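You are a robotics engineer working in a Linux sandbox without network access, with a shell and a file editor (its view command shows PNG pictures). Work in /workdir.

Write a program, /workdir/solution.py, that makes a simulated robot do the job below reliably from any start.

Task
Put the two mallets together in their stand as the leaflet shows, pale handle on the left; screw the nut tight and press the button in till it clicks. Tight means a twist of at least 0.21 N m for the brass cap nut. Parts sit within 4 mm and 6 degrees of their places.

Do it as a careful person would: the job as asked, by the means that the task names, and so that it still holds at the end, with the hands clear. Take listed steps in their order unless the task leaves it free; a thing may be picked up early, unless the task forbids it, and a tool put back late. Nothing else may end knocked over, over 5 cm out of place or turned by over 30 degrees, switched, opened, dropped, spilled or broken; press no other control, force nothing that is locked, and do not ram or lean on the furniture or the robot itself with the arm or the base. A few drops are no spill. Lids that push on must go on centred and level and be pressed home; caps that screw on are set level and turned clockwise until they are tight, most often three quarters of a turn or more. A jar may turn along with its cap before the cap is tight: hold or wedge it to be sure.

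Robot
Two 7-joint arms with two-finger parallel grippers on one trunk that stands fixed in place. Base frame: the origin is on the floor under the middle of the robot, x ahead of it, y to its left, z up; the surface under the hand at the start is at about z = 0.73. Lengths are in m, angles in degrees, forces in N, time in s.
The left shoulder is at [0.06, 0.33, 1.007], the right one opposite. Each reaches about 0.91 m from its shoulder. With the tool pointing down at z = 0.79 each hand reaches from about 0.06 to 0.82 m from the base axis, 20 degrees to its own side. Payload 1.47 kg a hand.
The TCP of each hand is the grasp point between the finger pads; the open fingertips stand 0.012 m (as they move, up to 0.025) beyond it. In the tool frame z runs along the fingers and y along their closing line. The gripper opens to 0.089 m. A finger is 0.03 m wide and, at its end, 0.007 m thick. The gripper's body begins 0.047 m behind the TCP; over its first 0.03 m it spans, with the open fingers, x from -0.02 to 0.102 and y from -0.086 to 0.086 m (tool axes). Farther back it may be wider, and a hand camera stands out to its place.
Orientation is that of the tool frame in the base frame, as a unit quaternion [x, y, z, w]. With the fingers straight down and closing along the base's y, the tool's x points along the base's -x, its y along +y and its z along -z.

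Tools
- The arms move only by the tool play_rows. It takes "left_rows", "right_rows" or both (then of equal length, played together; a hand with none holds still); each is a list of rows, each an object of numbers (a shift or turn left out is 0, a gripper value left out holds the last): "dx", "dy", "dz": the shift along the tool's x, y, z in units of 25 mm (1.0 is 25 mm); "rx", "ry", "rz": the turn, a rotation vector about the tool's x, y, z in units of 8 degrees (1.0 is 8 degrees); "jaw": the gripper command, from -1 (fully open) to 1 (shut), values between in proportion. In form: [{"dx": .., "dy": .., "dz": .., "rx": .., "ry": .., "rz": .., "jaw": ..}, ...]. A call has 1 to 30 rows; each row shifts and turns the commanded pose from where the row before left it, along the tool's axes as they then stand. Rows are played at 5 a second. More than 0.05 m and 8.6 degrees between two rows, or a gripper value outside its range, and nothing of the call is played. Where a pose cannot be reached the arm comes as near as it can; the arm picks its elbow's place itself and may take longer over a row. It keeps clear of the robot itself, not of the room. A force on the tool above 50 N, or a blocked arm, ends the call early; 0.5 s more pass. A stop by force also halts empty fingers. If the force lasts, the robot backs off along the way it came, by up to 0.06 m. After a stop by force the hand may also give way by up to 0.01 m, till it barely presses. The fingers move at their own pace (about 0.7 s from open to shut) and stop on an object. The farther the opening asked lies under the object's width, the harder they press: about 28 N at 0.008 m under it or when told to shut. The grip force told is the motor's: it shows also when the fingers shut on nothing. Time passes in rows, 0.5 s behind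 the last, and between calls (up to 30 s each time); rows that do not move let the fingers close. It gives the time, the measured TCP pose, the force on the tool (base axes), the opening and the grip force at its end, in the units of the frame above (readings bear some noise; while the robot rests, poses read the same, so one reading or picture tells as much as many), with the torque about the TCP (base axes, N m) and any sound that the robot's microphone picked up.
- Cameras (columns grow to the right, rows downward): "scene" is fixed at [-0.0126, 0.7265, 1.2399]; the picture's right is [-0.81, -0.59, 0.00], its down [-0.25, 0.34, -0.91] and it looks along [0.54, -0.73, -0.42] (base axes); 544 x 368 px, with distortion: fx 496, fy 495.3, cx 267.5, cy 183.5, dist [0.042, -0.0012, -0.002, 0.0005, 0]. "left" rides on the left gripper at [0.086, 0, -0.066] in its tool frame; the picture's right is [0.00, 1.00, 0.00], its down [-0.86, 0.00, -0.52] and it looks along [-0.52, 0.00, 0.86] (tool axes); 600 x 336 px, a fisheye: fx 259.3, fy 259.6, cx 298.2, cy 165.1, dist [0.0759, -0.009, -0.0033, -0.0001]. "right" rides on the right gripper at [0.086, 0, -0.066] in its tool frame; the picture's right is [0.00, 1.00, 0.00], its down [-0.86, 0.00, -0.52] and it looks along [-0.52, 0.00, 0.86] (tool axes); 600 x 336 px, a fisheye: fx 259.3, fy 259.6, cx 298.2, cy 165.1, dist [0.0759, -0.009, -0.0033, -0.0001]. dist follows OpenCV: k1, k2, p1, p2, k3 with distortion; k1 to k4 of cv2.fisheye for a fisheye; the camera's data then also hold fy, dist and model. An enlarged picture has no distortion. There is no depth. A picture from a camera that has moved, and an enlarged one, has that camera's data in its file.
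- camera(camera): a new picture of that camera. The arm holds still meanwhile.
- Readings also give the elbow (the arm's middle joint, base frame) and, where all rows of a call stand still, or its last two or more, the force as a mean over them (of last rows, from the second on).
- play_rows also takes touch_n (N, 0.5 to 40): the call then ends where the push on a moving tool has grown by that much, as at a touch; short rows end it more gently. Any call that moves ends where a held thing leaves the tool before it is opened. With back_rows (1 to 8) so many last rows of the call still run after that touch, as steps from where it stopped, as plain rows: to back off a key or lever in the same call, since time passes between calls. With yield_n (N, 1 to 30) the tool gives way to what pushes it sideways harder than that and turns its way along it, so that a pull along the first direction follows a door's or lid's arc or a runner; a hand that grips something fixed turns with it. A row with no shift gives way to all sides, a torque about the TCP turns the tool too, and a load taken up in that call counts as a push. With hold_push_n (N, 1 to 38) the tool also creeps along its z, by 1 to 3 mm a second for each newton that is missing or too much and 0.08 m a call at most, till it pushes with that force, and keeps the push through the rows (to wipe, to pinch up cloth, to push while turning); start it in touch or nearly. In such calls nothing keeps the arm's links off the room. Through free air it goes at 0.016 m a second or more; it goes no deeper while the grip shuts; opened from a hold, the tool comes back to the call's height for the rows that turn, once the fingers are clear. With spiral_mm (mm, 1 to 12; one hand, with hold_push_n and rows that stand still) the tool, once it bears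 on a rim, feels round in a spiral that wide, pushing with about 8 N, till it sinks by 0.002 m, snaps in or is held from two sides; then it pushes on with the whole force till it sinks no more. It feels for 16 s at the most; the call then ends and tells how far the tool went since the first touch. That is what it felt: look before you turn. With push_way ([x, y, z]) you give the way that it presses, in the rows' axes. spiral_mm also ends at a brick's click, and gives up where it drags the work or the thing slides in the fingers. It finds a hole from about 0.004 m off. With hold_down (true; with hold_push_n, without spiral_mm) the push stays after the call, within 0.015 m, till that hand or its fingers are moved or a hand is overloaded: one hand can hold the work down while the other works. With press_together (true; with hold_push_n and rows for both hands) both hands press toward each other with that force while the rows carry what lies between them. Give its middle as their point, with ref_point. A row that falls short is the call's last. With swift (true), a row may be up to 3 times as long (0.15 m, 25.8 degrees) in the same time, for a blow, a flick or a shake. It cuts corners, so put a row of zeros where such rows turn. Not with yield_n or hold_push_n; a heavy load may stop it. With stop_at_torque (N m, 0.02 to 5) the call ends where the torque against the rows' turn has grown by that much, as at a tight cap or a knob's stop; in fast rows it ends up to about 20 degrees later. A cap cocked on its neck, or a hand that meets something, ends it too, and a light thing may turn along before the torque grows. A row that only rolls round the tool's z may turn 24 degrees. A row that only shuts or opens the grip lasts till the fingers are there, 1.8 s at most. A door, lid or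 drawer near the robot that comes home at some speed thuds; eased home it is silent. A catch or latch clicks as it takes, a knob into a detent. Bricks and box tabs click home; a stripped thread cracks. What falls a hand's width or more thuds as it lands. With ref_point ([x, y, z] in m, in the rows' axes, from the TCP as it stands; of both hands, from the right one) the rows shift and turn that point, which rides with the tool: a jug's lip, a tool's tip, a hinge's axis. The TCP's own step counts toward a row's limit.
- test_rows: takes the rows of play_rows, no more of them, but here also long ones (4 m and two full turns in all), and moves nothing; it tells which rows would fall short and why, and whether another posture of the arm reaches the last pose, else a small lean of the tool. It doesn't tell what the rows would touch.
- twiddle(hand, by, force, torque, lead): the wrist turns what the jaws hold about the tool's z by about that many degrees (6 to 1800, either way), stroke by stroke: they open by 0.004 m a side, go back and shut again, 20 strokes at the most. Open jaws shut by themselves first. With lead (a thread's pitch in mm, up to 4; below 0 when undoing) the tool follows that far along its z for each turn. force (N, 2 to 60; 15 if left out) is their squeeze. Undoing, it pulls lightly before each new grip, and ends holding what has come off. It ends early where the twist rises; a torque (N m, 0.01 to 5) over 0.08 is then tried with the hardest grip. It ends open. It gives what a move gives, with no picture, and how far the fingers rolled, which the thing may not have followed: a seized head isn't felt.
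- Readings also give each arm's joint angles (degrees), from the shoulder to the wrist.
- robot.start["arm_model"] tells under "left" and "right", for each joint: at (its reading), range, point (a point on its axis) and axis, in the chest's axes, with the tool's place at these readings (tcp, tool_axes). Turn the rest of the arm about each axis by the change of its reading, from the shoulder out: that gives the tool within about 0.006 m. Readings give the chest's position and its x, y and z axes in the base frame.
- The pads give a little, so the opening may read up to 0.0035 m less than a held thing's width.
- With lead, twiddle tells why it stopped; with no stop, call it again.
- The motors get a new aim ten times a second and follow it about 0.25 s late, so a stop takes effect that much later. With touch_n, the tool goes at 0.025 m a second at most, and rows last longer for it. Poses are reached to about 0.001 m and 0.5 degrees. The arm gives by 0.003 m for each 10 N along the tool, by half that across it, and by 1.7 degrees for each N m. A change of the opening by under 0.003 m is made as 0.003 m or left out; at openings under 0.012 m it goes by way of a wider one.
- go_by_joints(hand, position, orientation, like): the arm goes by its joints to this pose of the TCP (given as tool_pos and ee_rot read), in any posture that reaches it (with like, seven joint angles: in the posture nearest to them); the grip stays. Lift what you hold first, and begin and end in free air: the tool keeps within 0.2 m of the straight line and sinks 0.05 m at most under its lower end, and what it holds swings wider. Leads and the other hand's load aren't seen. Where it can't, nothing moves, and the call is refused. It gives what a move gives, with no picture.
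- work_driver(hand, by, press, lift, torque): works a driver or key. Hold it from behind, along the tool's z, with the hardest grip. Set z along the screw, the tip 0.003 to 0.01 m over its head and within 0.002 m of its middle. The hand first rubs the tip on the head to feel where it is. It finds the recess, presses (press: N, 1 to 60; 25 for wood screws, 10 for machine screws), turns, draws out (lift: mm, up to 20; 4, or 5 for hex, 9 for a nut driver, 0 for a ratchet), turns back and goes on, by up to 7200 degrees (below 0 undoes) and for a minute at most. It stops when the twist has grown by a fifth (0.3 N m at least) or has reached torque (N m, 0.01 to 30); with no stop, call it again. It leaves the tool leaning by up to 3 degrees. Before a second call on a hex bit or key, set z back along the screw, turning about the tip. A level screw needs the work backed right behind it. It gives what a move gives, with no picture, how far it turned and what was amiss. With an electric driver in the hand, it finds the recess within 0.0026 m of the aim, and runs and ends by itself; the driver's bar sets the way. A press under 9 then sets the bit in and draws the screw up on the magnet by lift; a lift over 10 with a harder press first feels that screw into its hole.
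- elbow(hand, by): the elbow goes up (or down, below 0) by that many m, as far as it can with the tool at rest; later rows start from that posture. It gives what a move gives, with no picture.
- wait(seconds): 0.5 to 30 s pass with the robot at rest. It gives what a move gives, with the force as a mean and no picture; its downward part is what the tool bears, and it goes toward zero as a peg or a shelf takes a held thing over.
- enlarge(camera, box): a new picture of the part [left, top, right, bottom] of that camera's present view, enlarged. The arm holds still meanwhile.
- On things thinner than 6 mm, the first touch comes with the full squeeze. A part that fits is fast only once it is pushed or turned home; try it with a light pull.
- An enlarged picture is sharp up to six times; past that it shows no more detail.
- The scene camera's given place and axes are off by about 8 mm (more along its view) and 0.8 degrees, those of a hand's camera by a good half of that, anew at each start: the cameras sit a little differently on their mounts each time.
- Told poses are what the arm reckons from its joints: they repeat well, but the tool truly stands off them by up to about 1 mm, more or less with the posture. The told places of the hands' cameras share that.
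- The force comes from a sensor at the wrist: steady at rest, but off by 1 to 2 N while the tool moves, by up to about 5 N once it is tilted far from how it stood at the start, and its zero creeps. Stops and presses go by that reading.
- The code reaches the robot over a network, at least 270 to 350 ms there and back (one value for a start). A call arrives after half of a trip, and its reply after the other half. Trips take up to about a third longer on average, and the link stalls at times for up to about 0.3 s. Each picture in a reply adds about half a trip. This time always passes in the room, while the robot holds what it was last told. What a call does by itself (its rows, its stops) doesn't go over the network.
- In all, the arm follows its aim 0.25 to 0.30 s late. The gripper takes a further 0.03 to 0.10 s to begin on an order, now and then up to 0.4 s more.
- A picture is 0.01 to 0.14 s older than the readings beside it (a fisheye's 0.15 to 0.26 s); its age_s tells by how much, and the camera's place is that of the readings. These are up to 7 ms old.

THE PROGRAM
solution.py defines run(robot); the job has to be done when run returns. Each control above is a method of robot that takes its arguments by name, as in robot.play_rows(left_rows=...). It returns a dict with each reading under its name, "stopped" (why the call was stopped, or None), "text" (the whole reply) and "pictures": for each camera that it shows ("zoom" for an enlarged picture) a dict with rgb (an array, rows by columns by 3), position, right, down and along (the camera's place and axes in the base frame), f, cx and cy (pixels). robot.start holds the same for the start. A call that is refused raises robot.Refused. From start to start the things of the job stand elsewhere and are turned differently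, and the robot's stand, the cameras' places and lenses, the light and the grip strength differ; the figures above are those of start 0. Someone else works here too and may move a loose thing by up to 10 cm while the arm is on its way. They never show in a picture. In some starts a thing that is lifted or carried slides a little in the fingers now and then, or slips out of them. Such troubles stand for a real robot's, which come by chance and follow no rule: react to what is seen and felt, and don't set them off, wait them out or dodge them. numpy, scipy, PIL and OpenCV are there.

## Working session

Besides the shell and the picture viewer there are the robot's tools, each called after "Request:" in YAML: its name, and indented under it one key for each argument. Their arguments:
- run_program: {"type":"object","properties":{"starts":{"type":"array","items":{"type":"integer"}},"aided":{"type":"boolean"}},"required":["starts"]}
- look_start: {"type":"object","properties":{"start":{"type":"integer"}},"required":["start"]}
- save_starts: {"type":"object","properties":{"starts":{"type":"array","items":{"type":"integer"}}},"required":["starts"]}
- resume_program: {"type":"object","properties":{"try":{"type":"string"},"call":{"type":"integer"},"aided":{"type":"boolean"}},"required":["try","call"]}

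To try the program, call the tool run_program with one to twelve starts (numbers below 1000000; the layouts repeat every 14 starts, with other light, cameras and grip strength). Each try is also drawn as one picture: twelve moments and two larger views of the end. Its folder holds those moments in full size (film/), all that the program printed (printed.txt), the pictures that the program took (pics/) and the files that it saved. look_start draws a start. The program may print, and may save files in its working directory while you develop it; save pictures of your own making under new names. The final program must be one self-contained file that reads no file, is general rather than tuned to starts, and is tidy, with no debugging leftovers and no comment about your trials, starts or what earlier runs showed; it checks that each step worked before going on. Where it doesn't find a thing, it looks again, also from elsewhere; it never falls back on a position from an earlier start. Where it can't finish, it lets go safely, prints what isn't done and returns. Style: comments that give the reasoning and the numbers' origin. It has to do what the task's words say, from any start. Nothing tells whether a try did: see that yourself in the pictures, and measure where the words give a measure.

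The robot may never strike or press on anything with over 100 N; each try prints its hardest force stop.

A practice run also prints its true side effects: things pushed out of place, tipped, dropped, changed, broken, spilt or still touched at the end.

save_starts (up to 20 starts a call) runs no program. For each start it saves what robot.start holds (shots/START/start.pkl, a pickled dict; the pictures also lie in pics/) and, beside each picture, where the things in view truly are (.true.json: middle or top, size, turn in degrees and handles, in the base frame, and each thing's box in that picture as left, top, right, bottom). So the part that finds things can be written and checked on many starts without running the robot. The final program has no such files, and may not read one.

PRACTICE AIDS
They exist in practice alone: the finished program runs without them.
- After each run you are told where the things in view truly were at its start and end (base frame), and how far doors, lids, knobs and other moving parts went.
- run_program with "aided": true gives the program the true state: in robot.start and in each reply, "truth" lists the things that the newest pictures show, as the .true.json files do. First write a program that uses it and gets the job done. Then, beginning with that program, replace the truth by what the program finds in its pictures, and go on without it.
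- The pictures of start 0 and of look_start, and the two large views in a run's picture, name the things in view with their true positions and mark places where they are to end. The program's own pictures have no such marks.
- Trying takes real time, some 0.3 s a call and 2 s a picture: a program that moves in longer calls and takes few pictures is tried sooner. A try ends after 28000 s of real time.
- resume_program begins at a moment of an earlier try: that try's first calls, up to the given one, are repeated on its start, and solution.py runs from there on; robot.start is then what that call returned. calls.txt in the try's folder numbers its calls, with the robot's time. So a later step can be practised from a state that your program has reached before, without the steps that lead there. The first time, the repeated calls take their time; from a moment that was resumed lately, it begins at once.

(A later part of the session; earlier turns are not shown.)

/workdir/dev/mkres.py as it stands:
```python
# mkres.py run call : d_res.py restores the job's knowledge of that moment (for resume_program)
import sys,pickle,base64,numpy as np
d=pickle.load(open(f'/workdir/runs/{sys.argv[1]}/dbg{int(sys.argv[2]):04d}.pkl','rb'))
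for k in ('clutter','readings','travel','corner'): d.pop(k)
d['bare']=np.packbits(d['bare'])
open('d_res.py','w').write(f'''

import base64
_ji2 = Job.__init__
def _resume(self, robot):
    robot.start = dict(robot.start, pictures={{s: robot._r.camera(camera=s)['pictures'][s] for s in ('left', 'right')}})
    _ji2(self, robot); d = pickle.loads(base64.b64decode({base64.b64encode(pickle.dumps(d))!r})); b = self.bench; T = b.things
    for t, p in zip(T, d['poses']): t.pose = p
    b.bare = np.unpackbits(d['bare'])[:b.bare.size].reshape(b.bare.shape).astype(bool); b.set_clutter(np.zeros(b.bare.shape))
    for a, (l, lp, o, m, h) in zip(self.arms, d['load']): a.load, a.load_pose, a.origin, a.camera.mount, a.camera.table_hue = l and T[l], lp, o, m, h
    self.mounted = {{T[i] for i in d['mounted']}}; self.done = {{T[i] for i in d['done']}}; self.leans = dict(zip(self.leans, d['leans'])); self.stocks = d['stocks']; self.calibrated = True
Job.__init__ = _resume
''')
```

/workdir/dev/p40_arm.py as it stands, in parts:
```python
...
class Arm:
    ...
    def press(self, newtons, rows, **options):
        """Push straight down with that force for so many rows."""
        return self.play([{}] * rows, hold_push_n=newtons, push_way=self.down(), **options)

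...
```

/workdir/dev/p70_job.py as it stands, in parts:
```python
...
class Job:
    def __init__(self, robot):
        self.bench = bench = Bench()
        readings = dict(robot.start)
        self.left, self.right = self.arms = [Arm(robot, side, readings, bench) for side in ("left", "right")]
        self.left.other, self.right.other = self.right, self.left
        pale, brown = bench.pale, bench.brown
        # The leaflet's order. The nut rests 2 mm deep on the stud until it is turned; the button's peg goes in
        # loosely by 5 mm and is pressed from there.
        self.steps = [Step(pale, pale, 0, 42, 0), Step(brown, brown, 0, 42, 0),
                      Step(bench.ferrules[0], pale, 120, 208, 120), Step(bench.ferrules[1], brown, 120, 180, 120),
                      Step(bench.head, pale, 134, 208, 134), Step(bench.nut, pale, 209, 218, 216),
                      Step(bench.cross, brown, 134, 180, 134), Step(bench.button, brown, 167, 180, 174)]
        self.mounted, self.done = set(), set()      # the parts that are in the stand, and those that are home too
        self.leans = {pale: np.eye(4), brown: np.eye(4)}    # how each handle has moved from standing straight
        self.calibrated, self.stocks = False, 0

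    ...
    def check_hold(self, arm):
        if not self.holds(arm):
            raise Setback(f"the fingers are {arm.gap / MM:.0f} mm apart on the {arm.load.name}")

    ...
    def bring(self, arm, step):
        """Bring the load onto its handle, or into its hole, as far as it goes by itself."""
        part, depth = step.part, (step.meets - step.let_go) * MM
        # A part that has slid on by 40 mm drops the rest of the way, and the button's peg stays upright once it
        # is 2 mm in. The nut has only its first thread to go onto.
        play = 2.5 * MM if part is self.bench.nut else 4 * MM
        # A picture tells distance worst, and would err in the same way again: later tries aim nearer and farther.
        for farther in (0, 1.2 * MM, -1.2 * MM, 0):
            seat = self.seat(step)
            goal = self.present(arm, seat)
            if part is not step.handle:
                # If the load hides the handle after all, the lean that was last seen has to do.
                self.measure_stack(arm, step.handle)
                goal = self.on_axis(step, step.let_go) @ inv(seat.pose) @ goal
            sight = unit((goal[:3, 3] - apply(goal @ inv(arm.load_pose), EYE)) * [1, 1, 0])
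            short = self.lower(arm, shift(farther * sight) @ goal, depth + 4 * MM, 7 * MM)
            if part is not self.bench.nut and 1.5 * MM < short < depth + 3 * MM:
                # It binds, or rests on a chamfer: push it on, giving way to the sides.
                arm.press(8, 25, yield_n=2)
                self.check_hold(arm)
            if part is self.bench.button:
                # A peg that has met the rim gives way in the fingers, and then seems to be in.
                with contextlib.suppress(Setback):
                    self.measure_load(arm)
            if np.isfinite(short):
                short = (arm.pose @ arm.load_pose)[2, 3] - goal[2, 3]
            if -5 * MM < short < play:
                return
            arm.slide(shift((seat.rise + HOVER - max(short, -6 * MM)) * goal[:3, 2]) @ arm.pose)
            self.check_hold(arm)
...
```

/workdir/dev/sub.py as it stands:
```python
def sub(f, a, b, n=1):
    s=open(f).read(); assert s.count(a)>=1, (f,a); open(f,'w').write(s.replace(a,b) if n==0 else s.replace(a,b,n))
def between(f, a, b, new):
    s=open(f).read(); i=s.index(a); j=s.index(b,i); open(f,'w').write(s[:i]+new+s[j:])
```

```bash
cd /workdir/runs; for d in 035_start14*; do echo == $d; awk '/> bring .* button/{p=1} p' $d/log.txt | grep -v go_by_joints | awk '/> lower/{q=1} q' | cut -c1-210 | head -34 | grep -v enlarge | tail -n +4; done | head -120
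```

```text
== 035_start140
[273 767s cpu173]    play_rows right {'right_rows': 1} [0.6233 0.0105 0.9572]  F [-0.6, 0.0, -0.2] M [0.0, -0.08, 0.0] gap 0.0279 28.0   
[274 768s cpu173]    play_rows right {'right_rows': 1} [0.6227 0.0117 0.9556]  F [-0.4, -0.3, -0.2] M [0.03, -0.04, 0.0] gap 0.0279 28.2   
[275 770s cpu173]    play_rows right {'right_rows': 1} [0.6234 0.0103 0.9569]  F [-0.4, -0.1, -0.5] M [0.01, -0.05, 0.0] gap 0.0279 27.7   
[276 771s cpu173]    play_rows right {'right_rows': 1} [0.6235 0.0105 0.9556]  F [-0.3, 0.0, -0.3] M [-0.01, -0.04, 0.0] gap 0.0279 27.7   
[277 772s cpu173]    play_rows right {'right_rows': 4, 'touch_n': 4} [0.6239 0.0109 0.9476]  F [-0.4, 0.0, -2.6] M [-0.02, -0.03, 0.0] gap 0.0279 28.4 stopped in row 4 (right hand): the force on the tool change
[277 772s cpu173] < lower 0.0012
[277 772s cpu173] > leave right button
[278 774s cpu173]    play_rows right {'right_rows': 1} [0.6237 0.0106 0.9498]  F [-0.3, 0.0, -0.2] M [-0.01, -0.04, 0.01] gap 0.0412 0.0   
[279 775s cpu173]    play_rows right {'right_rows': 2} [0.6235 0.0104 0.9875]  F [-0.4, 0.0, -0.1] M [-0.01, -0.05, 0.0] gap 0.0412 0.0   
[279 775s cpu173] > measure_stack right brown handle
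[280 775s cpu180]    STACK brown handle True mark 0.95 (c0.65 e0.35) [-2.7  0.1 -0.1  0.2  0.  -0.4] [0.66 0.   0.5 ] [7.4] lean [ 0.02 -0.23] 
[280 775s cpu180] > press_button button
[280 775s cpu180] > touch button [0.6225 0.0098 0.9369] [-0.    -0.    -0.009] (cross head, brown handle)
[281 787s cpu182]    play_rows right {'right_rows': 1} [0.6235 0.0103 0.9874]  F [-0.4, 0.1, -0.3] M [-0.02, -0.05, 0.0] gap 0.0 15.1   
[283 790s cpu182]    play_rows right {'right_rows': 2} [0.6223 0.0093 0.9685]  F [-0.7, -0.2, -0.3] M [0.04, -0.11, 0.0] gap 0.0 15.1   
[284 791s cpu182]    play_rows right {'right_rows': 1} [0.6226 0.0091 0.9666]  F [-0.4, 0.0, -0.3] M [-0.02, -0.05, 0.01] gap 0.0 14.8   
[285 792s cpu182]    play_rows right {'right_rows': 1} [0.6223 0.0103 0.9678]  F [-0.5, 0.0, -0.5] M [0.0, -0.06, -0.01] gap 0.0 15.0   
[286 793s cpu182]    play_rows right {'right_rows': 1} [0.6227 0.0092 0.9683]  F [-0.4, 0.2, -0.4] M [-0.04, -0.05, 0.0] gap 0.0 15.6   
[287 795s cpu182]    play_rows right {'right_rows': 8, 'touch_n': 2.5} [0.6224 0.0105 0.9623]  F [-0.4, 0.0, 0.3] M [-0.03, -0.06, -0.01] gap 0.0 15.0 stopped in row 7 (right hand): the force on the tool change
[287 795s cpu182] < touch (right, [0.6225 0.0098 0.9917])
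[288 798s cpu182]    play_rows right {'right_rows': 10, 'hold_push_n': 8} [0.6233 0.0105 0.9609]  F [-0.7, -0.6, 8.7] M [0.0, -0.07, -0.01] gap 0.0 22.1   
[289 801s cpu182]    EVENT play_rows right [0.6237 0.0113 0.9558] snap 
[289 801s cpu182]    play_rows right {'right_rows': 10, 'hold_push_n': 15} [0.6237 0.0113 0.9558]  F [-1.1, -0.5, 11.5] M [-0.05, -0.06, 0.01] gap 0.0 21.9  snap 
[290 803s cpu182]    play_rows right {'right_rows': 3} [0.6225 0.0104 0.9856]  F [-0.4, 0.1, -0.2] M [-0.01, -0.07, 0.01] gap 0.0 15.1   
[291 804s cpu182]    play_rows right {'right_rows': 1} [0.6227 0.0093 1.0007]  F [-0.4, 0.2, -0.4] M [-0.03, -0.06, 0.01] gap 0.0 15.4   
[292 806s cpu182]    play_rows right {'right_rows': 1} [0.6227 0.0093 1.0014]  F [-0.6, 0.3, -0.2] M [-0.05, -0.08, 0.01] gap 0.0888 0.1   
[292 806s cpu182] > measure_stack right brown handle
[293 806s cpu188]    STACK brown handle True mark 1.49 (c0.71 e0.78) [-2.3  0.5 -0.3  0.3 -0.  -0.5] [0.52 0.   0.51] [0.8] lean [-0.05 -0.31] 
[293 806s cpu188] > inspect
== 035_start141
[248 701s cpu159]    play_rows right {'right_rows': 1} [0.6235 0.0103 0.9569]  F [-0.9, 0.2, 0.2] M [-0.02, -0.12, -0.01] gap 0.0279 27.8   
[249 703s cpu159]    play_rows right {'right_rows': 4, 'touch_n': 4} [0.6233 0.0099 0.9494]  F [-0.5, 0.3, -2.8] M [-0.05, -0.1, -0.02] gap 0.0279 27.8 stopped in row 4 (right hand): the force on the tool chang
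[249 703s cpu159] < lower 0.0023
[249 703s cpu159] > leave right button
[250 704s cpu159]    play_rows right {'right_rows': 1} [0.6235 0.01   0.9513]  F [-0.6, 0.0, 0.1] M [0.0, -0.08, 0.01] gap 0.0416 0.0   
[251 705s cpu159]    play_rows right {'right_rows': 2} [0.6238 0.01   0.9902]  F [-0.7, 0.5, -0.3] M [-0.06, -0.13, -0.02] gap 0.0416 0.0   
[251 705s cpu159] > measure_stack right brown handle
[252 705s cpu167]    STACK brown handle True mark 1.43 (c0.66 e0.77) [-0.3 -0.1 -0.7 -0.1  0.2 -0.1] [0.55 0.   0.53] [8.7] lean [0.25 0.11] 
[252 705s cpu167] > press_button button
[252 705s cpu167] > touch button [0.6246 0.0102 0.9376] [-0.    -0.    -0.009] (cross head, brown handle)
[253 718s cpu170]    play_rows right {'right_rows': 1} [0.6237 0.0099 0.9898]  F [-0.6, 0.5, -0.2] M [-0.06, -0.11, -0.01] gap 0.0 22.1   
[256 722s cpu170]    play_rows right {'right_rows': 2} [0.6245 0.0102 0.9681]  F [-0.6, 0.3, 0.0] M [-0.04, -0.09, 0.0] gap 0.0 21.6   
[257 724s cpu170]    play_rows right {'right_rows': 7, 'touch_n': 2.5} [0.6248 0.0099 0.9623]  F [-0.6, 0.1, 0.5] M [-0.02, -0.11, 0.01] gap 0.0 21.6 stopped in row 7 (right hand): the force on the tool changed
[257 724s cpu170] < touch (right, [0.6246 0.0102 0.9925])
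[258 727s cpu170]    play_rows right {'right_rows': 10, 'hold_push_n': 8} [0.6249 0.0107 0.9606]  F [-0.9, -0.2, 7.3] M [-0.05, -0.11, 0.01] gap 0.0 21.7   
[259 730s cpu170]    play_rows right {'right_rows': 10, 'hold_push_n': 15} [0.6261 0.0112 0.959 ]  F [-1.7, -1.1, 15.0] M [-0.06, -0.07, 0.0] gap 0.0 22.3   
[260 733s cpu170]    EVENT play_rows right [0.6263 0.0115 0.9545] snap 
[260 733s cpu170]    play_rows right {'right_rows': 10, 'hold_push_n': 22} [0.6263 0.0115 0.9545]  F [-1.1, -1.2, 18.8] M [-0.03, 0.06, 0.02] gap 0.0 21.8  snap 
[261 734s cpu170]    play_rows right {'right_rows': 3} [0.6246 0.0107 0.9775]  F [-0.3, 0.3, -0.2] M [-0.05, -0.04, 0.01] gap 0.0 21.5   
[262 736s cpu170]    play_rows right {'right_rows': 2} [0.6248 0.0105 1.0023]  F [0.0, 0.3, 0.0] M [-0.05, 0.0, 0.01] gap 0.0 21.7   
[263 737s cpu170]    play_rows right {'right_rows': 1} [0.625  0.01   1.0027]  F [-0.1, 0.1, -0.1] M [-0.03, -0.02, 0.0] gap 0.0887 0.0   
[263 737s cpu170] > measure_stack right brown handle
[264 737s cpu177]    STACK brown handle True mark 1.46 (c0.69 e0.77) [ 0.3  0.8 -0.7  0.2 -0.2 -0.4] [0.55 0.   0.48] [1.1] lean [-0.15 -0.17] 
[264 737s cpu178] > inspect
[268 754s cpu178]    play_rows left {'left_rows': 1} [0.3598 0.3599 1.0597]  F [-0.2, -0.1, -0.2] M [0.03, -0.04, 0.0] gap 0.0887 0.0   
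[271 759s cpu178]    play_rows left {'left_rows': 1} [0.5496 0.1182 1.0507]  F [-0.1, 0.2, 0.2] M [0.03, -0.01, -0.02] gap 0.0887 0.0   
[272 762s cpu178]    play_rows left {'left_rows': 7} [0.4714 0.0695 0.9581]  F [0.0, -0.1, 0.0] M [0.02, -0.03, 0.03] gap 0.0887 0.0   
[272 762s cpu178] > measure_stack left pale handle
== 035_start142
[271 741s cpu155]    play_rows right {'right_rows': 1} [ 0.6761 -0.0399  0.9578]  F [0.1, -0.3, 0.3] M [0.05, 0.03, 0.02] gap 0.0281 27.7   
[272 742s cpu155]    play_rows right {'right_rows': 1} [ 0.6772 -0.0406  0.9579]  F [0.0, -0.3, 0.2] M [0.06, 0.02, 0.02] gap 0.0281 28.5   
[273 743s cpu155]    play_rows right {'right_rows': 1} [ 0.6766 -0.0405  0.9577]  F [-0.3, 0.0, 0.3] M [0.02, -0.03, 0.02] gap 0.0281 28.2   
[274 745s cpu155]    play_rows right {'right_rows': 4, 'touch_n': 4} [ 0.676  -0.0406  0.9515]  F [0.0, -0.1, -0.8] M [0.04, 0.0, 0.03] gap 0.0281 27.9 stopped in row 4 (right hand): the force on the tool chang
[274 745s cpu155] < lower 0.0035
[274 745s cpu155] > leave right button
[275 746s cpu155]    play_rows right {'right_rows': 1} [ 0.676  -0.0406  0.9526]  F [-0.2, -0.2, 0.4] M [0.05, -0.01, 0.01] gap 0.0418 0.0   
[276 747s cpu155]    play_rows right {'right_rows': 2} [ 0.6759 -0.0406  0.9895]  F [0.0, -0.4, 0.4] M [0.07, 0.0, 0.03] gap 0.0418 0.0   
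[276 747s cpu155] > measure_stack right brown handle
[277 747s cpu163]    STACK brown handle True mark 1.15 (c0.63 e0.53) [ 1.2 -0.5 -1.1 -0.1 -0.6 -0.2] [0.71 0.   0.44] [8.9] lean [-0.54  0.11] 
[277 747s cpu163] > press_button button
[277 747s cpu163] > touch button [ 0.6744 -0.0405  0.9374] [-0.    -0.    -0.009] (cross head, brown handle)
[278 759s cpu165]    play_rows right {'right_rows': 1} [ 0.676  -0.0407  0.9892]  F [0.1, -0.3, 0.5] M [0.06, 0.03, 0.02] gap 0.0 23.1   
[281 763s cpu165]    play_rows right {'right_rows': 2} [ 0.6822 -0.0361  0.9705]  F [0.1, -0.2, 0.5] M [0.02, 0.02, 0.01] gap 0.0 22.2   
[282 764s cpu165]    play_rows right {'right_rows': 1} [ 0.6819 -0.0358  0.9699]  F [-0.1, -0.1, 0.4] M [0.02, 0.0, 0.0] gap 0.0 22.5   
[283 766s cpu165]    play_rows right {'right_rows': 1} [ 0.6811 -0.0369  0.9698]  F [0.0, -0.2, 0.5] M [0.03, 0.02, 0.01] gap 0.0 22.0   
[284 767s cpu165]    play_rows right {'right_rows': 1} [ 0.6821 -0.0363  0.9701]  F [0.0, -0.4, 0.2] M [0.07, 0.01, 0.01] gap 0.0 22.9   
[285 769s cpu165]    play_rows right {'right_rows': 7, 'touch_n': 2.5} [ 0.682  -0.0363  0.9659]  F [0.0, -0.3, 1.0] M [0.04, 0.0, 0.02] gap 0.0 22.7 stopped in row 6 (right hand): the force on the tool changed
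[285 769s cpu165] < touch (right, [ 0.6818 -0.0363  0.9941])
[286 772s cpu165]    play_rows right {'right_rows': 10, 'hold_push_n': 8} [ 0.6825 -0.0362  0.9654]  F [-1.0, -0.8, 7.9] M [0.0, 0.11, 0.02] gap 0.0 22.0   
[287 774s cpu165]    play_rows right {'right_rows': 10, 'hold_push_n': 15} [ 0.6834 -0.036   0.9619]  F [-1.4, -0.9, 14.8] M [-0.04, 0.19, 0.02] gap 0.0 22.3   
[288 778s cpu165]    play_rows right {'right_rows': 10, 'hold_push_n': 22} [ 0.6847 -0.035   0.9606]  F [-1.8, -1.2, 21.6] M [-0.09, 0.26, 0.01] gap 0.0 22.1   
[289 780s cpu165]    EVENT play_rows right [ 0.6857 -0.035   0.9569] snap 
[289 780s cpu165]    play_rows right {'right_rows': 10, 'hold_push_n': 30} [ 0.6857 -0.035   0.9569]  F [-2.0, -1.3, 30.4] M [-0.13, 0.32, 0.02] gap 0.0 21.7  snap 
[290 782s cpu165]    play_rows right {'right_rows': 3} [ 0.6823 -0.0362  0.9668]  F [-0.3, 0.0, -0.3] M [0.03, -0.06, 0.02] gap 0.0 22.4   
[291 783s cpu165]    play_rows right {'right_rows': 2} [ 0.682  -0.0371  1.0047]  F [0.0, -0.4, 0.3] M [0.07, 0.0, 0.01] gap 0.0 22.9   
[292 785s cpu165]    play_rows right {'right_rows': 1} [ 0.6813 -0.0365  1.0048]  F [0.0, -0.4, 0.3] M [0.06, 0.0, 0.02] gap 0.0889 0.1   
[292 785s cpu165] > measure_stack right brown handle
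[293 785s cpu172]    STACK brown handle True mark 1.41 (c0.71 e0.69) [ 0.4 -0.8 -1.1  0.1 -0.5 -0.5] [0.58 0.   0.43] [0.1] lean [-0.46 -0.06] 
== 035_start143
== 035_start144
[278 773s cpu178]    play_rows left {'left_rows': 1} [0.6262 0.0588 0.9575]  F [-0.3, -0.2, 0.3] M [0.03, -0.02, 0.04] gap 0.0276 28.1   
[279 774s cpu178]    play_rows left {'left_rows': 1} [0.6258 0.0581 0.9586]  F [-0.1, -0.2, 0.6] M [0.06, 0.02, 0.03] gap 0.0276 28.0   
[280 775s cpu178]    play_rows left {'left_rows': 1} [0.6259 0.0582 0.9584]  F [-0.2, -0.1, 0.5] M [0.04, -0.01, 0.03] gap 0.0276 28.0   
[281 777s cpu178]    play_rows left {'left_rows': 4, 'touch_n': 4} [0.6258 0.0591 0.9508]  F [-0.1, -0.3, -2.0] M [0.07, 0.02, 0.03] gap 0.0276 28.3 stopped in row 4 (left hand): the force on the tool changed b
[281 777s cpu178] < lower 0.0026
[281 777s cpu178] > leave left button
[282 778s cpu178]    play_rows left {'left_rows': 1} [0.6259 0.0586 0.9523]  F [0.1, -0.3, 0.4] M [0.07, 0.04, 0.02] gap 0.0413 0.0   
[283 780s cpu178]    play_rows left {'left_rows': 2} [0.6258 0.0595 0.99  ]  F [-0.4, -0.1, 0.6] M [0.04, -0.03, 0.03] gap 0.0413 0.0   
[283 780s cpu178] > measure_stack left brown handle
[284 780s cpu185]    STACK brown handle True mark 1.42 (c0.62 e0.81) [ 0.8 -0.6 -0.5 -0.   0.  -0.3] [0.61 0.   0.46] [8.9] lean [0.04 0.  ] 
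[284 780s cpu185] > press_button button
[284 780s cpu185] > touch button [0.6252 0.0587 0.938 ] [-0.    -0.    -0.009] (cross head, brown handle)
[285 790s cpu187]    play_rows left {'left_rows': 1} [0.6255 0.059  0.9897]  F [-0.4, -0.4, 0.4] M [0.06, -0.04, 0.04] gap 0.0 14.9   
[287 793s cpu187]    play_rows left {'left_rows': 2} [0.6252 0.0586 0.9691]  F [-0.4, -0.3, 0.5] M [0.05, -0.04, 0.01] gap 0.0 14.4   
[288 795s cpu187]    play_rows left {'left_rows': 7, 'touch_n': 2.5} [0.6252 0.0585 0.9627]  F [-0.5, -0.3, 1.0] M [0.05, -0.04, 0.01] gap 0.0 14.7 stopped in row 7 (left hand): the force on the tool changed by
[288 795s cpu187] < touch (left, [0.6252 0.0587 0.9928])
[289 798s cpu187]    play_rows left {'left_rows': 10, 'hold_push_n': 8} [0.6254 0.0574 0.9607]  F [-1.5, 0.4, 8.5] M [0.08, -0.04, 0.0] gap 0.0 21.6   
[290 801s cpu187]    play_rows left {'left_rows': 10, 'hold_push_n': 15} [0.626  0.0571 0.9594]  F [-1.6, 0.5, 14.4] M [0.07, -0.02, 0.02] gap 0.0 22.3   
[291 804s cpu187]    play_rows left {'left_rows': 10, 'hold_push_n': 22} [0.6277 0.057  0.9583]  F [-2.2, 0.8, 22.2] M [0.1, 0.06, 0.01] gap 0.0 21.9   
[292 807s cpu187]    EVENT play_rows left [0.6284 0.0566 0.9545] snap 
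[292 807s cpu187]    play_rows left {'left_rows': 10, 'hold_push_n': 30} [0.6284 0.0566 0.9545]  F [-2.5, 1.1, 30.2] M [0.16, 0.19, 0.01] gap 0.0 21.9  snap 
[293 808s cpu187]    play_rows left {'left_rows': 3} [0.6253 0.0583 0.9686]  F [-0.3, -0.4, 0.4] M [0.07, -0.05, 0.02] gap 0.0 14.3   
[294 810s cpu187]    play_rows left {'left_rows': 2} [0.6253 0.0583 1.003 ]  F [-0.5, -0.4, 0.4] M [0.08, -0.07, 0.02] gap 0.0 14.7   
[295 811s cpu187]    play_rows left {'left_rows': 1} [0.6256 0.0585 1.0028]  F [-0.4, 0.0, 0.2] M [0.02, -0.05, 0.01] gap 0.0888 0.1   
[295 811s cpu187] > measure_stack left brown handle
[296 811s cpu192]    STACK brown handle True mark 1.21 (c0.61 e0.60) [-0.2  0.1 -0.5 -0.   0.2 -1.4] [0.62 0.   0.46] [1.5] lean [0.18 0.03] 
[296 811s cpu192] > inspect
[300 826s cpu193]    play_rows left {'left_rows': 2} [ 0.5262 -0.0753  0.9986]  F [-0.4, -0.1, 0.4] M [0.05, 0.04, 0.07] gap 0.0888 0.0   
[301 829s cpu193]    play_rows left {'left_rows': 7} [0.4707 0.1175 0.9571]  F [-0.2, -0.3, 0.1] M [0.02, 0.01, 0.05] gap 0.0888 0.0   
```

```bash
cd /workdir/runs; ls -d 039*; cat 039*/printed.txt | head -70
```

```text
039_start32
start [0.6259, 0.0576, 0.9586] [0.5, -1.0, -0.2] 0.0277  
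    [([0.624, 0.06, 0.895], 0), ([0.624, 0.059, 0.934], 1)]
d [0.6261, 0.0578, 0.9559] [0.4, -0.7, -0.1] 0.0277  
d [0.6261, 0.0579, 0.955] [0.5, -1.1, 0.1] 0.0277  
d [0.6262, 0.0576, 0.9541] [0.7, -0.8, 0.4] 0.0277  
d [0.6262, 0.0577, 0.9537] [0.7, -0.9, 1.6] 0.0277  
d [0.6262, 0.0579, 0.9532] [0.7, -0.7, 2.9] 0.0277  
d [0.626, 0.0582, 0.953] [0.7, -0.6, 3.1] 0.0277  
d [0.6262, 0.0579, 0.9528] [0.5, -0.5, 4.0] 0.0277  
d [0.6259, 0.058, 0.9525] [0.8, -0.5, 5.1] 0.0277  
d [0.6263, 0.0577, 0.9519] [0.6, -0.4, 5.6] 0.0277  
d [0.6263, 0.0577, 0.9519] [0.6, -0.6, 6.6] 0.0277  
d [0.6265, 0.0576, 0.9516] [0.5, -0.4, 7.5] 0.0277  
d [0.6266, 0.0578, 0.9488] [0.4, -0.4, 5.6] 0.0277  
d [0.6266, 0.0578, 0.9487] [0.3, -0.4, 6.6] 0.0277  
d [0.6268, 0.0576, 0.9487] [0.4, -0.5, 7.5] 0.0277  
d [0.6267, 0.0575, 0.9487] [0.5, -0.4, 8.6] 0.0277  
    [([0.625, 0.059, 0.895], 0), ([0.625, 0.059, 0.923], 0)]
u [0.6269, 0.0574, 0.9486] [0.2, -0.3, 7.7] 0.0277  
u [0.6264, 0.0578, 0.9486] [0.4, -0.6, 6.6] 0.0277  
u [0.6263, 0.0579, 0.9486] [0.5, -0.5, 5.5] 0.0277  
u [0.6261, 0.058, 0.9486] [0.7, -0.6, 4.4] 0.0277  
u [0.6258, 0.0582, 0.9484] [0.9, -0.5, 3.3] 0.0277  
u [0.6259, 0.0582, 0.9484] [0.8, -0.6, 2.6] 0.0277  
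u [0.6259, 0.0582, 0.9485] [0.7, -0.7, 0.5] 0.0277  
u [0.6258, 0.0582, 0.9485] [0.4, -0.5, -2.3] 0.0277  
u [0.6259, 0.0581, 0.9498] [0.5, -0.5, -2.7] 0.0277  
    [([0.624, 0.059, 0.896], 0), ([0.624, 0.059, 0.925], 1)]
```

```bash
cd /workdir/dev; cat > /tmp/e.py <<'EOF'
from sub import *
sub('p70_job.py', '''        part, depth = step.part, (step.meets - step.let_go) * MM
        # A part that has slid on by 40 mm drops the rest of the way, and the button's peg stays upright once it
        # is 2 mm in. The nut has only its first thread to go onto.
        play = 2.5 * MM if part is self.bench.nut else 4 * MM
''', '''        part, depth = step.part, (step.meets - step.let_go) * MM
        nut, button = part is self.bench.nut, part is self.bench.button
        # A part that has slid on by 40 mm drops the rest of the way, and a button that has missed its bore
        # stands 6 mm too high. The nut has only its first thread to go onto.
        play = 2.5 * MM if nut else 4 * MM
''')
sub('p70_job.py', '''            if part is not self.bench.nut and 1.5 * MM < short < depth + 3 * MM:
                # It binds, or rests on a chamfer: push it on, giving way to the sides.
                arm.press(8, 25, yield_n=2)
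                self.check_hold(arm)
            if part is self.bench.button:
''', '''            if not nut and (-5 * MM if button else 1.5 * MM) < short < depth + 3 * MM:
                # It binds, or rests on a chamfer; the button meets a springy first catch, which gives at about 8 N.
                # Push it on, giving way to the sides, then take the push off: it would throw a part that is let go.
                arm.press(14 if button else 8, 20, yield_n=2)
                arm.press(2, 10)
                self.check_hold(arm)
            if button:
''')
sub('p70_job.py', '''        # The leaflet's order. The nut rests 2 mm deep on the stud until it is turned; the button's peg goes in
        # loosely by 5 mm and is pressed from there.
''', '''        # The leaflet's order. The nut rests 2 mm deep on the stud until it is turned; the button is let go with
        # its peg 6 mm in, as the fingers would meet the cross head, and is pressed home from there.
''')
EOF
PYTHONPATH=. python3 /tmp/e.py; ls ../runs/032_start32/dbg* ../runs/032_start38/dbg* ../runs/032_start35/dbg* ../runs/035_start143/dbg*; python3 mkres.py 032_start32 301; ../mk.sh d_log.py d_res.py; grep -n "HOVER *=" p*.py; grep -n "HOVER" p60_plan.py | head -3
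```

```text
../runs/032_start32/dbg0301.pkl
../runs/032_start32/dbg0375.pkl
../runs/032_start32/dbg0458.pkl
../runs/032_start32/dbg0542.pkl
../runs/032_start32/dbg0619.pkl
../runs/032_start32/dbg0688.pkl
../runs/032_start32/dbg0770.pkl
../runs/032_start32/dbg0861.pkl
../runs/032_start35/dbg0103.pkl
../runs/032_start35/dbg0346.pkl
../runs/032_start38/dbg0276.pkl
../runs/032_start38/dbg0353.pkl
../runs/032_start38/dbg0434.pkl
../runs/032_start38/dbg0512.pkl
../runs/035_start143/dbg0270.pkl
../runs/035_start143/dbg0336.pkl
../runs/035_start143/dbg0380.pkl
../runs/035_start143/dbg0431.pkl
../runs/035_start143/dbg0481.pkl
../runs/035_start143/dbg0528.pkl
../runs/035_start143/dbg0574.pkl
../runs/035_start143/dbg0623.pkl
../runs/035_start143/dbg0670.pkl
../runs/035_start143/dbg0718.pkl
../runs/035_start143/dbg0766.pkl
../runs/035_start143/dbg0814.pkl
p60_plan.py:9:HOVER = 12 * MM         # of a part's foot over what it is to go on
9:HOVER = 12 * MM         # of a part's foot over what it is to go on
46:        ways[..., 2, 3] += np.r_[np.array([1, 1, 0.5, 0]) * (self.rise + HOVER), lift_over(tools[0], self.top + 5 * MM)]
```

Request:
resume_program:
  try: "032_start32"
  call: 301

```text
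start 32: the program ran to its end; ended at 1024 s after 82 calls; force stops 1, the hardest at 50 N; side effects: none; picture: runs/040_start32/film.png
truly, at the start (base frame, m): pale studded handle middle [0.532, 0.348, 0.758], turned -91.0 degrees; brass ferrule middle [0.621, -0.121, 0.757], turned -114.0 degrees; dark tapered head middle [0.713, -0.173, 0.767], turned -48.0 degrees; brown bored handle middle [0.514, 0.418, 0.758], turned -91.0 degrees; brass ferrule middle [0.6, -0.167, 0.757], turned -114.0 degrees; pale cross head middle [0.459, -0.022, 0.753], turned 65.0 degrees; brass cap nut middle [0.581, -0.21, 0.758], turned -114.0 degrees; dark wooden button middle [0.546, 0.012, 0.742], turned 24.0 degrees; fittings block middle [0.591, -0.187, 0.74], turned -114.0 degrees; pale segment middle [0.547, -0.469, 0.741], turned -82.0 degrees; pale segment middle [0.475, -0.469, 0.741], turned -80.0 degrees; red segment middle [0.547, -0.547, 0.741], turned -115.0 degrees; handle cradle middle [0.493, 0.383, 0.741], turned -91.0 degrees; pale segment middle [0.475, -0.547, 0.741], turned -106.0 degrees; clear press plate middle [0.687, -0.55, 0.742], turned -90.0 degrees; pale segment middle [0.547, -0.625, 0.741], turned -108.0 degrees
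truly, at the end (base frame, m): pale studded handle middle [0.625, 0.179, 0.847], turned -22.0 degrees; brass ferrule middle [0.625, 0.179, 0.865], turned 169.0 degrees; dark tapered head middle [0.625, 0.179, 0.909], turned -97.0 degrees; brown bored handle middle [0.625, 0.06, 0.828], turned -45.0 degrees; brass ferrule middle [0.625, 0.06, 0.865], turned -116.0 degrees; pale cross head middle [0.625, 0.06, 0.895], turned 88.0 degrees; brass cap nut middle [0.625, 0.179, 0.955], turned -131.0 degrees; dark wooden button middle [0.625, 0.06, 0.918], turned 38.0 degrees; handle cradle middle [0.493, 0.383, 0.741], turned -91.0 degrees; pale segment middle [0.475, -0.469, 0.741], turned -80.0 degrees; pale segment middle [0.547, -0.469, 0.741], turned -82.0 degrees; pale segment middle [0.475, -0.547, 0.741], turned -106.0 degrees; red segment middle [0.547, -0.547, 0.741], turned -115.0 degrees; dark segment middle [0.475, -0.625, 0.741], turned -91.0 degrees; fittings block middle [0.591, -0.187, 0.74], turned -114.0 degrees
Both mallets stand assembled; the nut is tight, the button in.
calls 80 time 1023.5 cpu 87
```

```bash
cd /workdir/runs; grep -v "enlarge\|go_by" 040_start32/log.txt | cut -c1-230 | tail -75; grep -n -i "force" 040_start32/calls.txt | head
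```

```text
[30 875s cpu51]     pale handle (array([0.6258, 0.179 , 0.8465]), 90, 0, '')
[30 875s cpu51]     brown handle (array([0.6268, 0.0593, 0.8264]), 88, 1, '')
[30 875s cpu51]     first ferrule (array([0.6258, 0.179 , 0.8645]), 90, 0, '')
[30 875s cpu51]     second ferrule (array([0.6264, 0.0594, 0.8634]), 88, 1, '')
[30 875s cpu51]     dark head (array([0.6259, 0.1788, 0.9088]), 90, 0, '')
[30 875s cpu51]     cap nut (array([0.6259, 0.1786, 0.9553]), 90, 0, '')
[30 875s cpu51]     cross head (array([0.6261, 0.0594, 0.8934]), 88, 1, '')
[30 875s cpu51]     button (array([0.5458, 0.0122, 0.7426]), 0, 0, '')
[30 875s cpu51] > do button
[30 875s cpu51] > prepare button
[30 875s cpu54] < prepare plan(3.25 left tilt 15 at [-11.5  -0.   36.1])
[30 875s cpu54] > take button plan(3.25 left tilt 15 at [-11.5  -0.   36.1])
[30 875s cpu54] > reach_for button plan(3.25 left tilt 15 at [-11.5  -0.   36.1])
[31 908s cpu54]    play_rows left {'left_rows': 1} [0.4686 0.41   1.0587]  F [0.2, -1.7, 1.1] M [0.26, 0.08, 0.09] gap 0.0425 0.1   
[34 912s cpu55]    EXAMINE button mark 1.49 (c0.77 e0.72) moved [ 0.  -0.4 -0.4] 
[35 914s cpu55]    play_rows left {'left_rows': 1, 'touch_n': 12} [0.5466 0.01   0.8269]  F [0.5, -0.7, 0.0] M [0.15, 0.05, -0.02] gap 0.0425 0.1   
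[36 917s cpu55]    play_rows left {'left_rows': 3, 'touch_n': 5} [0.5473 0.0106 0.7678]  F [0.4, -0.8, 0.4] M [0.16, 0.06, -0.01] gap 0.0425 0.0   
[36 917s cpu55] < reach_for [0.5471 0.0105 0.8276]
[37 918s cpu55]    play_rows left {'left_rows': 1} [0.547  0.0111 0.7677]  F [0.6, -0.8, 0.3] M [0.16, 0.09, -0.01] gap 0.0277 28.4   
[38 922s cpu55]    play_rows left {'left_rows': 3, 'touch_n': 12} [0.5474 0.0103 0.8277]  F [0.2, -1.0, -0.2] M [0.17, 0.01, -0.02] gap 0.0277 27.9   
[38 922s cpu55] > bring left button
[38 922s cpu55] > present left seat(button [0.6259 0.0594 0.9104])
[41 927s cpu56] > measure_load left
[42 927s cpu56]    LOAD button mark 1.05 (c0.35 e0.79) [-0.2 -0.   0.3 -0.  -0.  -0. ] 1 
[42 927s cpu56] < present [0.6257 0.0593 0.9104]
[42 927s cpu56] > measure_stack left brown handle
[43 927s cpu59]    STACK brown handle True mark 1.44 (c0.87 e0.59) [-0.9  0.3 -1.  -0.   0.  -1.8] [0.38 0.   0.59] [] lean [-0.01  0.03] 
[43 927s cpu59] > lower left [0.6243 0.0599 0.9106] 0.0100 0.0070
[44 934s cpu59]    play_rows left {'left_rows': 2, 'touch_n': 12} [0.6257 0.0591 0.9661]  F [0.3, -0.9, -0.1] M [0.16, 0.03, -0.02] gap 0.0277 27.8   
[45 935s cpu59]    play_rows left {'left_rows': 1, 'touch_n': 12} [0.6271 0.0589 0.9582]  F [0.3, -0.7, 0.1] M [0.13, 0.04, -0.02] gap 0.0277 27.8   
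[46 936s cpu59]    play_rows left {'left_rows': 1, 'touch_n': 12} [0.6272 0.0588 0.9595]  F [0.6, -0.7, 0.0] M [0.14, 0.08, -0.03] gap 0.0277 27.7   
[47 937s cpu59]    play_rows left {'left_rows': 1, 'touch_n': 12} [0.6261 0.0593 0.9585]  F [0.5, -0.8, -0.1] M [0.14, 0.06, -0.02] gap 0.0277 28.3   
[48 938s cpu59]    play_rows left {'left_rows': 1, 'touch_n': 12} [0.6257 0.0581 0.9586]  F [0.6, -1.0, 0.0] M [0.17, 0.08, -0.01] gap 0.0277 28.1   
[49 939s cpu59]    play_rows left {'left_rows': 1, 'touch_n': 12} [0.6272 0.059  0.9584]  F [0.4, -0.7, 0.1] M [0.14, 0.06, -0.02] gap 0.0277 28.0   
[50 942s cpu59]    play_rows left {'left_rows': 9, 'touch_n': 4} [0.6271 0.0589 0.9527]  F [0.1, -0.7, 0.4] M [0.11, 0.02, -0.02] gap 0.0277 27.4 stopped in row 7 (left hand): the force on the tool changed by as much as was asked;
[50 942s cpu59] < lower 0.0040
[51 946s cpu59]    play_rows left {'left_rows': 20, 'hold_push_n': 14, 'yield_n': 2} [0.6297 0.0579 0.9481]  F [-0.1, -0.5, 13.8] M [0.15, 0.1, -0.02] gap 0.0277 28.1   
[52 949s cpu59]    play_rows left {'left_rows': 10, 'hold_push_n': 2} [0.6273 0.059  0.9479]  F [0.7, -0.9, 2.3] M [0.13, 0.07, -0.03] gap 0.0277 27.9   
[52 949s cpu59] > measure_load left
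[53 949s cpu59]    LOAD button mark 1.24 (c0.41 e0.93) [ 0.5 -0.2  0.2  0.   0.2  0. ] 1 
[53 949s cpu59] > leave left button
[54 952s cpu59]    play_rows left {'left_rows': 1} [0.627  0.0592 0.9458]  F [0.3, -0.6, -0.1] M [0.11, 0.03, -0.02] gap 0.041 0.0   
[55 954s cpu59]    play_rows left {'left_rows': 3, 'touch_n': 12} [0.6271 0.0593 0.9901]  F [0.3, -0.9, -0.2] M [0.14, 0.02, -0.01] gap 0.0418 0.1   
[55 954s cpu59] > measure_stack left brown handle
[56 954s cpu67]    STACK brown handle True mark 1.37 (c0.60 e0.77) [-0.4  0.3 -1.4 -0.   0.1 -1.6] [0.53 0.   0.46] [5.8] lean [0.07 0.05] 
[56 954s cpu67] > press_button button
[56 954s cpu67] > touch button [0.6254 0.06   0.9341] [-0.    -0.    -0.009] (cross head, brown handle)
[57 966s cpu69]    play_rows left {'left_rows': 1} [0.627  0.0594 0.9896]  F [0.4, -0.6, -0.1] M [0.1, 0.04, -0.03] gap 0.0 14.5   
[59 970s cpu69]    play_rows left {'left_rows': 2, 'touch_n': 12} [0.6245 0.0604 0.9652]  F [0.2, -0.8, 0.2] M [0.11, 0.02, -0.02] gap 0.0 14.6   
[60 971s cpu69]    play_rows left {'left_rows': 1, 'touch_n': 12} [0.6267 0.0598 0.9643]  F [0.3, -0.5, 0.1] M [0.07, 0.03, -0.02] gap 0.0 14.9   
[61 972s cpu69]    play_rows left {'left_rows': 1, 'touch_n': 12} [0.6239 0.0594 0.9651]  F [0.2, -0.5, 0.1] M [0.07, 0.02, -0.01] gap 0.0 14.5   
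[62 973s cpu69]    play_rows left {'left_rows': 1, 'touch_n': 12} [0.6258 0.0608 0.9648]  F [0.0, -0.6, 0.1] M [0.09, -0.01, -0.02] gap 0.0 14.2   
[63 976s cpu69]    play_rows left {'left_rows': 7, 'touch_n': 2.5} [0.6256 0.0596 0.9595]  F [0.1, -0.5, 0.7] M [0.07, 0.02, -0.02] gap 0.0 14.6 stopped in row 6 (left hand): the force on the tool changed by as much as was asked; 
[63 976s cpu69] < touch (left, [0.6254 0.06   0.9889])
[64 978s cpu69]    play_rows left {'left_rows': 10, 'hold_push_n': 8} [0.6263 0.0595 0.9594]  F [-0.2, -0.9, 8.0] M [0.11, 0.05, -0.02] gap 0.0 22.3   
[65 981s cpu69]    play_rows left {'left_rows': 10, 'hold_push_n': 15} [0.6282 0.0594 0.9591]  F [-0.8, -0.6, 14.6] M [0.15, 0.05, -0.02] gap 0.0 22.1   
[66 984s cpu69]    EVENT play_rows left [0.6287 0.059  0.9549] snap stopped in row 6 (left hand): the force on the tool passed its limit a
[66 984s cpu69]    play_rows left {'left_rows': 10, 'hold_push_n': 22} [0.6287 0.059  0.9549]  F [-0.8, -0.6, 1.4] M [0.12, 0.0, -0.03] gap 0.0 14.5 stopped in row 6 (left hand): the force on the tool passed its limit at 50 N (the
[67 986s cpu69]    play_rows left {'left_rows': 3, 'touch_n': 12} [0.6282 0.0594 0.9943]  F [0.2, -0.7, -0.1] M [0.12, 0.02, -0.02] gap 0.0 14.5   
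[68 987s cpu69]    play_rows left {'left_rows': 1, 'touch_n': 12} [0.6251 0.0595 0.9983]  F [-0.1, -0.6, -0.2] M [0.09, -0.01, -0.02] gap 0.0 14.5   
[69 989s cpu69]    play_rows left {'left_rows': 1} [0.6255 0.0595 0.9988]  F [-0.1, -0.5, 0.2] M [0.08, -0.02, -0.03] gap 0.0889 0.0   
[69 989s cpu69] > measure_stack left brown handle
[70 989s cpu76]    STACK brown handle True mark 1.23 (c0.59 e0.63) [-0.9  0.  -1.2 -0.2  0.  -1.9] [0.61 0.   0.47] [0.7] lean [-0.01  0.19] 
[70 989s cpu76] > inspect
[74 1005s cpu77]    play_rows left {'left_rows': 4} [0.5028 0.1897 1.0464]  F [0.4, -0.4, 0.0] M [0.09, -0.01, -0.04] gap 0.0889 0.0   
[75 1006s cpu77]    play_rows left {'left_rows': 2} [0.5048 0.1898 0.9834]  F [0.4, -0.7, -0.2] M [0.1, -0.02, 0.01] gap 0.0889 0.1   
[75 1006s cpu77] > measure_stack left pale handle
[76 1006s cpu79]    STACK pale handle True mark 1.21 (c0.60 e0.61) [ 0.7  0.7  0.9  0.3 -0.1  0. ] [0.6  0.66 0.74] [0.1] lean [-0.16 -0.24] 
[76 1006s cpu79] > measure_stack left brown handle
[77 1006s cpu86]    STACK brown handle True mark 1.13 (c0.62 e0.52) [ 1.6  0.  -0.9 -0.  -0.4 -1.8] [0.44 0.64 0.57] [-0.3] lean [-0.41  0.05] 
[77 1006s cpu86] > free_hands
[78 1018s cpu86]    wait right {'seconds': 1} [ 0.3588 -0.3598  1.0601]  F [0.3, -0.1, -0.2] M [0.01, -0.01, 0.02] gap 0.0889 0.1   
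[78 1018s cpu86] > withdraw left
[78 1018s cpu86] > withdraw right
[80 1024s cpu87] end
```

```bash
cd /workdir/runs; grep -H "hold_push_n.*snap" */log.txt | grep -v EVENT | sed -E 's/\/log.txt:\[[^]]*\] +play_rows//' | cut -c1-220
```

```text
021_start1 right {'right_rows': 10, 'hold_push_n': 15} [0.6256 0.0108 0.9547] F [-1.0, -0.9, 15.3] M [-0.04, 0.02, 0.0] gap 0.0 21.9  snap 
021_start12 left {'left_rows': 10, 'hold_push_n': 22} [0.7357 0.1067 0.9575] F [-2.3, 0.2, 20.9] M [0.13, 0.13, -0.01] gap 0.0 22.1  snap 
024_start2 right {'right_rows': 10, 'hold_push_n': 15} [ 0.6829 -0.0341  0.9573]  F [-1.8, -1.0, 14.8] M [-0.01, 0.08, 0.03] gap 0.0 21.8  snap 
024_start3 right {'right_rows': 10, 'hold_push_n': 15} [0.628  0.0096 0.955 ]  F [-0.7, -0.3, 12.4] M [-0.13, 0.04, 0.01] gap 0.0 17.9  snap 
024_start4 left {'left_rows': 10, 'hold_push_n': 22} [0.6274 0.0571 0.9542]  F [-1.4, 1.1, 22.2] M [0.02, 0.22, 0.0] gap 0.0 21.9  snap 
025_start0 right {'right_rows': 10, 'hold_push_n': 15} [0.6258 0.0106 0.9537]  F [0.6, 0.2, 14.5] M [-0.16, 0.22, 0.0] gap 0.0 22.3  snap 
025_start10 right {'right_rows': 10, 'hold_push_n': 22} [0.5765 0.0621 0.9548]  F [-1.3, -2.1, 22.0] M [0.02, 0.12, 0.0] gap 0.0 21.7  snap 
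025_start11 left {'left_rows': 10, 'hold_push_n': 15} [0.6751 0.1075 0.9545]  F [-1.0, 0.2, 11.6] M [0.03, -0.02, 0.0] gap 0.0 22.4  snap 
025_start13 left {'left_rows': 10, 'hold_push_n': 15} [0.577  0.058  0.9556]  F [-1.5, 0.6, 13.9] M [0.1, 0.04, 0.01] gap 0.0 19.5  snap 
025_start7 left {'left_rows': 10, 'hold_push_n': 22} [0.6278 0.0081 0.9544]  F [-1.1, -0.4, 22.1] M [0.08, 0.15, -0.02] gap 0.0 22.0  snap 
025_start8 left {'left_rows': 10, 'hold_push_n': 22} [0.6774 0.1087 0.9547]  F [-2.4, 1.2, 22.0] M [0.13, 0.11, 0.03] gap 0.0 22.3  snap 
025_start9 right {'right_rows': 10, 'hold_push_n': 15} [ 0.6254 -0.0391  0.9545]  F [-0.2, 0.1, 13.0] M [-0.1, 0.1, 0.02] gap 0.0 21.7  snap 
026_start15 right {'right_rows': 10, 'hold_push_n': 15} [0.6255 0.0098 0.9545]  F [-0.2, -1.7, 15.0] M [0.12, 0.13, 0.03] gap 0.0 22.2  snap 
029_start28 right {'right_rows': 10, 'hold_push_n': 22} [0.6263 0.0115 0.9549]  F [-2.0, -0.9, 22.2] M [-0.18, 0.0, -0.01] gap 0.0 22.5  snap 
031_start30 right {'right_rows': 10, 'hold_push_n': 15} [ 0.6834 -0.0349  0.9569]  F [-1.5, -0.2, 13.1] M [-0.13, 0.12, -0.02] gap 0.0 21.1  snap 
032_start31 right {'right_rows': 10, 'hold_push_n': 15} [0.6275 0.0111 0.9533]  F [-0.4, -1.7, 14.4] M [0.06, 0.12, 0.0] gap 0.0 22.1  snap 
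032_start32 left {'left_rows': 10, 'hold_push_n': 22} [0.6283 0.0586 0.9547]  F [-1.5, -0.9, 21.8] M [0.38, 0.12, -0.03] gap 0.0 22.2  snap 
032_start33 right {'right_rows': 10, 'hold_push_n': 15} [ 0.6828 -0.0343  0.9569]  F [0.0, 0.0, 14.2] M [-0.12, 0.29, 0.02] gap 0.0 22.4  snap 
032_start34 right {'right_rows': 10, 'hold_push_n': 22} [ 0.6841 -0.0361  0.9571]  F [-0.6, -1.3, 22.7] M [-0.07, 0.36, 0.03] gap 0.0 21.6  snap 
032_start35 left {'left_rows': 10, 'hold_push_n': 22} [0.6277 0.007  0.9538]  F [-0.1, 0.7, 20.1] M [-0.01, 0.3, 0.0] gap 0.0 22.2  snap 
032_start36 left {'left_rows': 10, 'hold_push_n': 22} [0.6778 0.1091 0.9547]  F [-1.6, 1.0, 22.7] M [0.06, 0.19, -0.02] gap 0.0 22.4  snap 
032_start37 right {'right_rows': 10, 'hold_push_n': 22} [ 0.6271 -0.0387  0.9549]  F [-1.0, -0.9, 20.9] M [-0.09, 0.25, 0.02] gap 0.0 22.5  snap 
032_start38 right {'right_rows': 10, 'hold_push_n': 30} [0.577  0.0613 0.9553]  F [-2.4, -2.4, 29.9] M [-0.14, 0.09, -0.01] gap 0.0 22.3  snap 
035_start140 right {'right_rows': 10, 'hold_push_n': 15} [0.6237 0.0113 0.9558]  F [-1.1, -0.5, 11.5] M [-0.05, -0.06, 0.01] gap 0.0 21.9  snap 
035_start141 right {'right_rows': 10, 'hold_push_n': 22} [0.6263 0.0115 0.9545]  F [-1.1, -1.2, 18.8] M [-0.03, 0.06, 0.02] gap 0.0 21.8  snap 
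035_start142 right {'right_rows': 10, 'hold_push_n': 30} [ 0.6857 -0.035   0.9569]  F [-2.0, -1.3, 30.4] M [-0.13, 0.32, 0.02] gap 0.0 21.7  snap 
035_start144 left {'left_rows': 10, 'hold_push_n': 30} [0.6284 0.0566 0.9545]  F [-2.5, 1.1, 30.2] M [0.16, 0.19, 0.01] gap 0.0 21.9  snap 
035_start145 right {'right_rows': 10, 'hold_push_n': 22} [ 0.6848 -0.0342  0.9569]  F [-1.7, -1.4, 22.1] M [-0.09, 0.23, 0.0] gap 0.0 22.2  snap 
035_start146 right {'right_rows': 10, 'hold_push_n': 22} [ 0.6843 -0.0349  0.9568]  F [-0.9, -0.9, 21.7] M [-0.08, 0.33, 0.03] gap 0.0 22.5  snap 
035_start147 left {'left_rows': 10, 'hold_push_n': 15} [0.6277 0.0086 0.9533]  F [-1.3, -0.1, 14.8] M [0.04, -0.02, 0.01] gap 0.0 22.0  snap 
036_start143 right {'right_rows': 10, 'hold_push_n': 22} [0.6294 0.0106 0.9544]  F [-1.3, -1.8, 22.3] M [-0.05, 0.25, 0.05] gap 0.0 21.5  snap 
040_start32 left {'left_rows': 10, 'hold_push_n': 22} [0.6287 0.059  0.9549]  F [-0.8, -0.6, 1.4] M [0.12, 0.0, -0.03] gap 0.0 14.5 stopped in row 6 (left hand): the force on the tool passed its limit at 50 N (the readin
```

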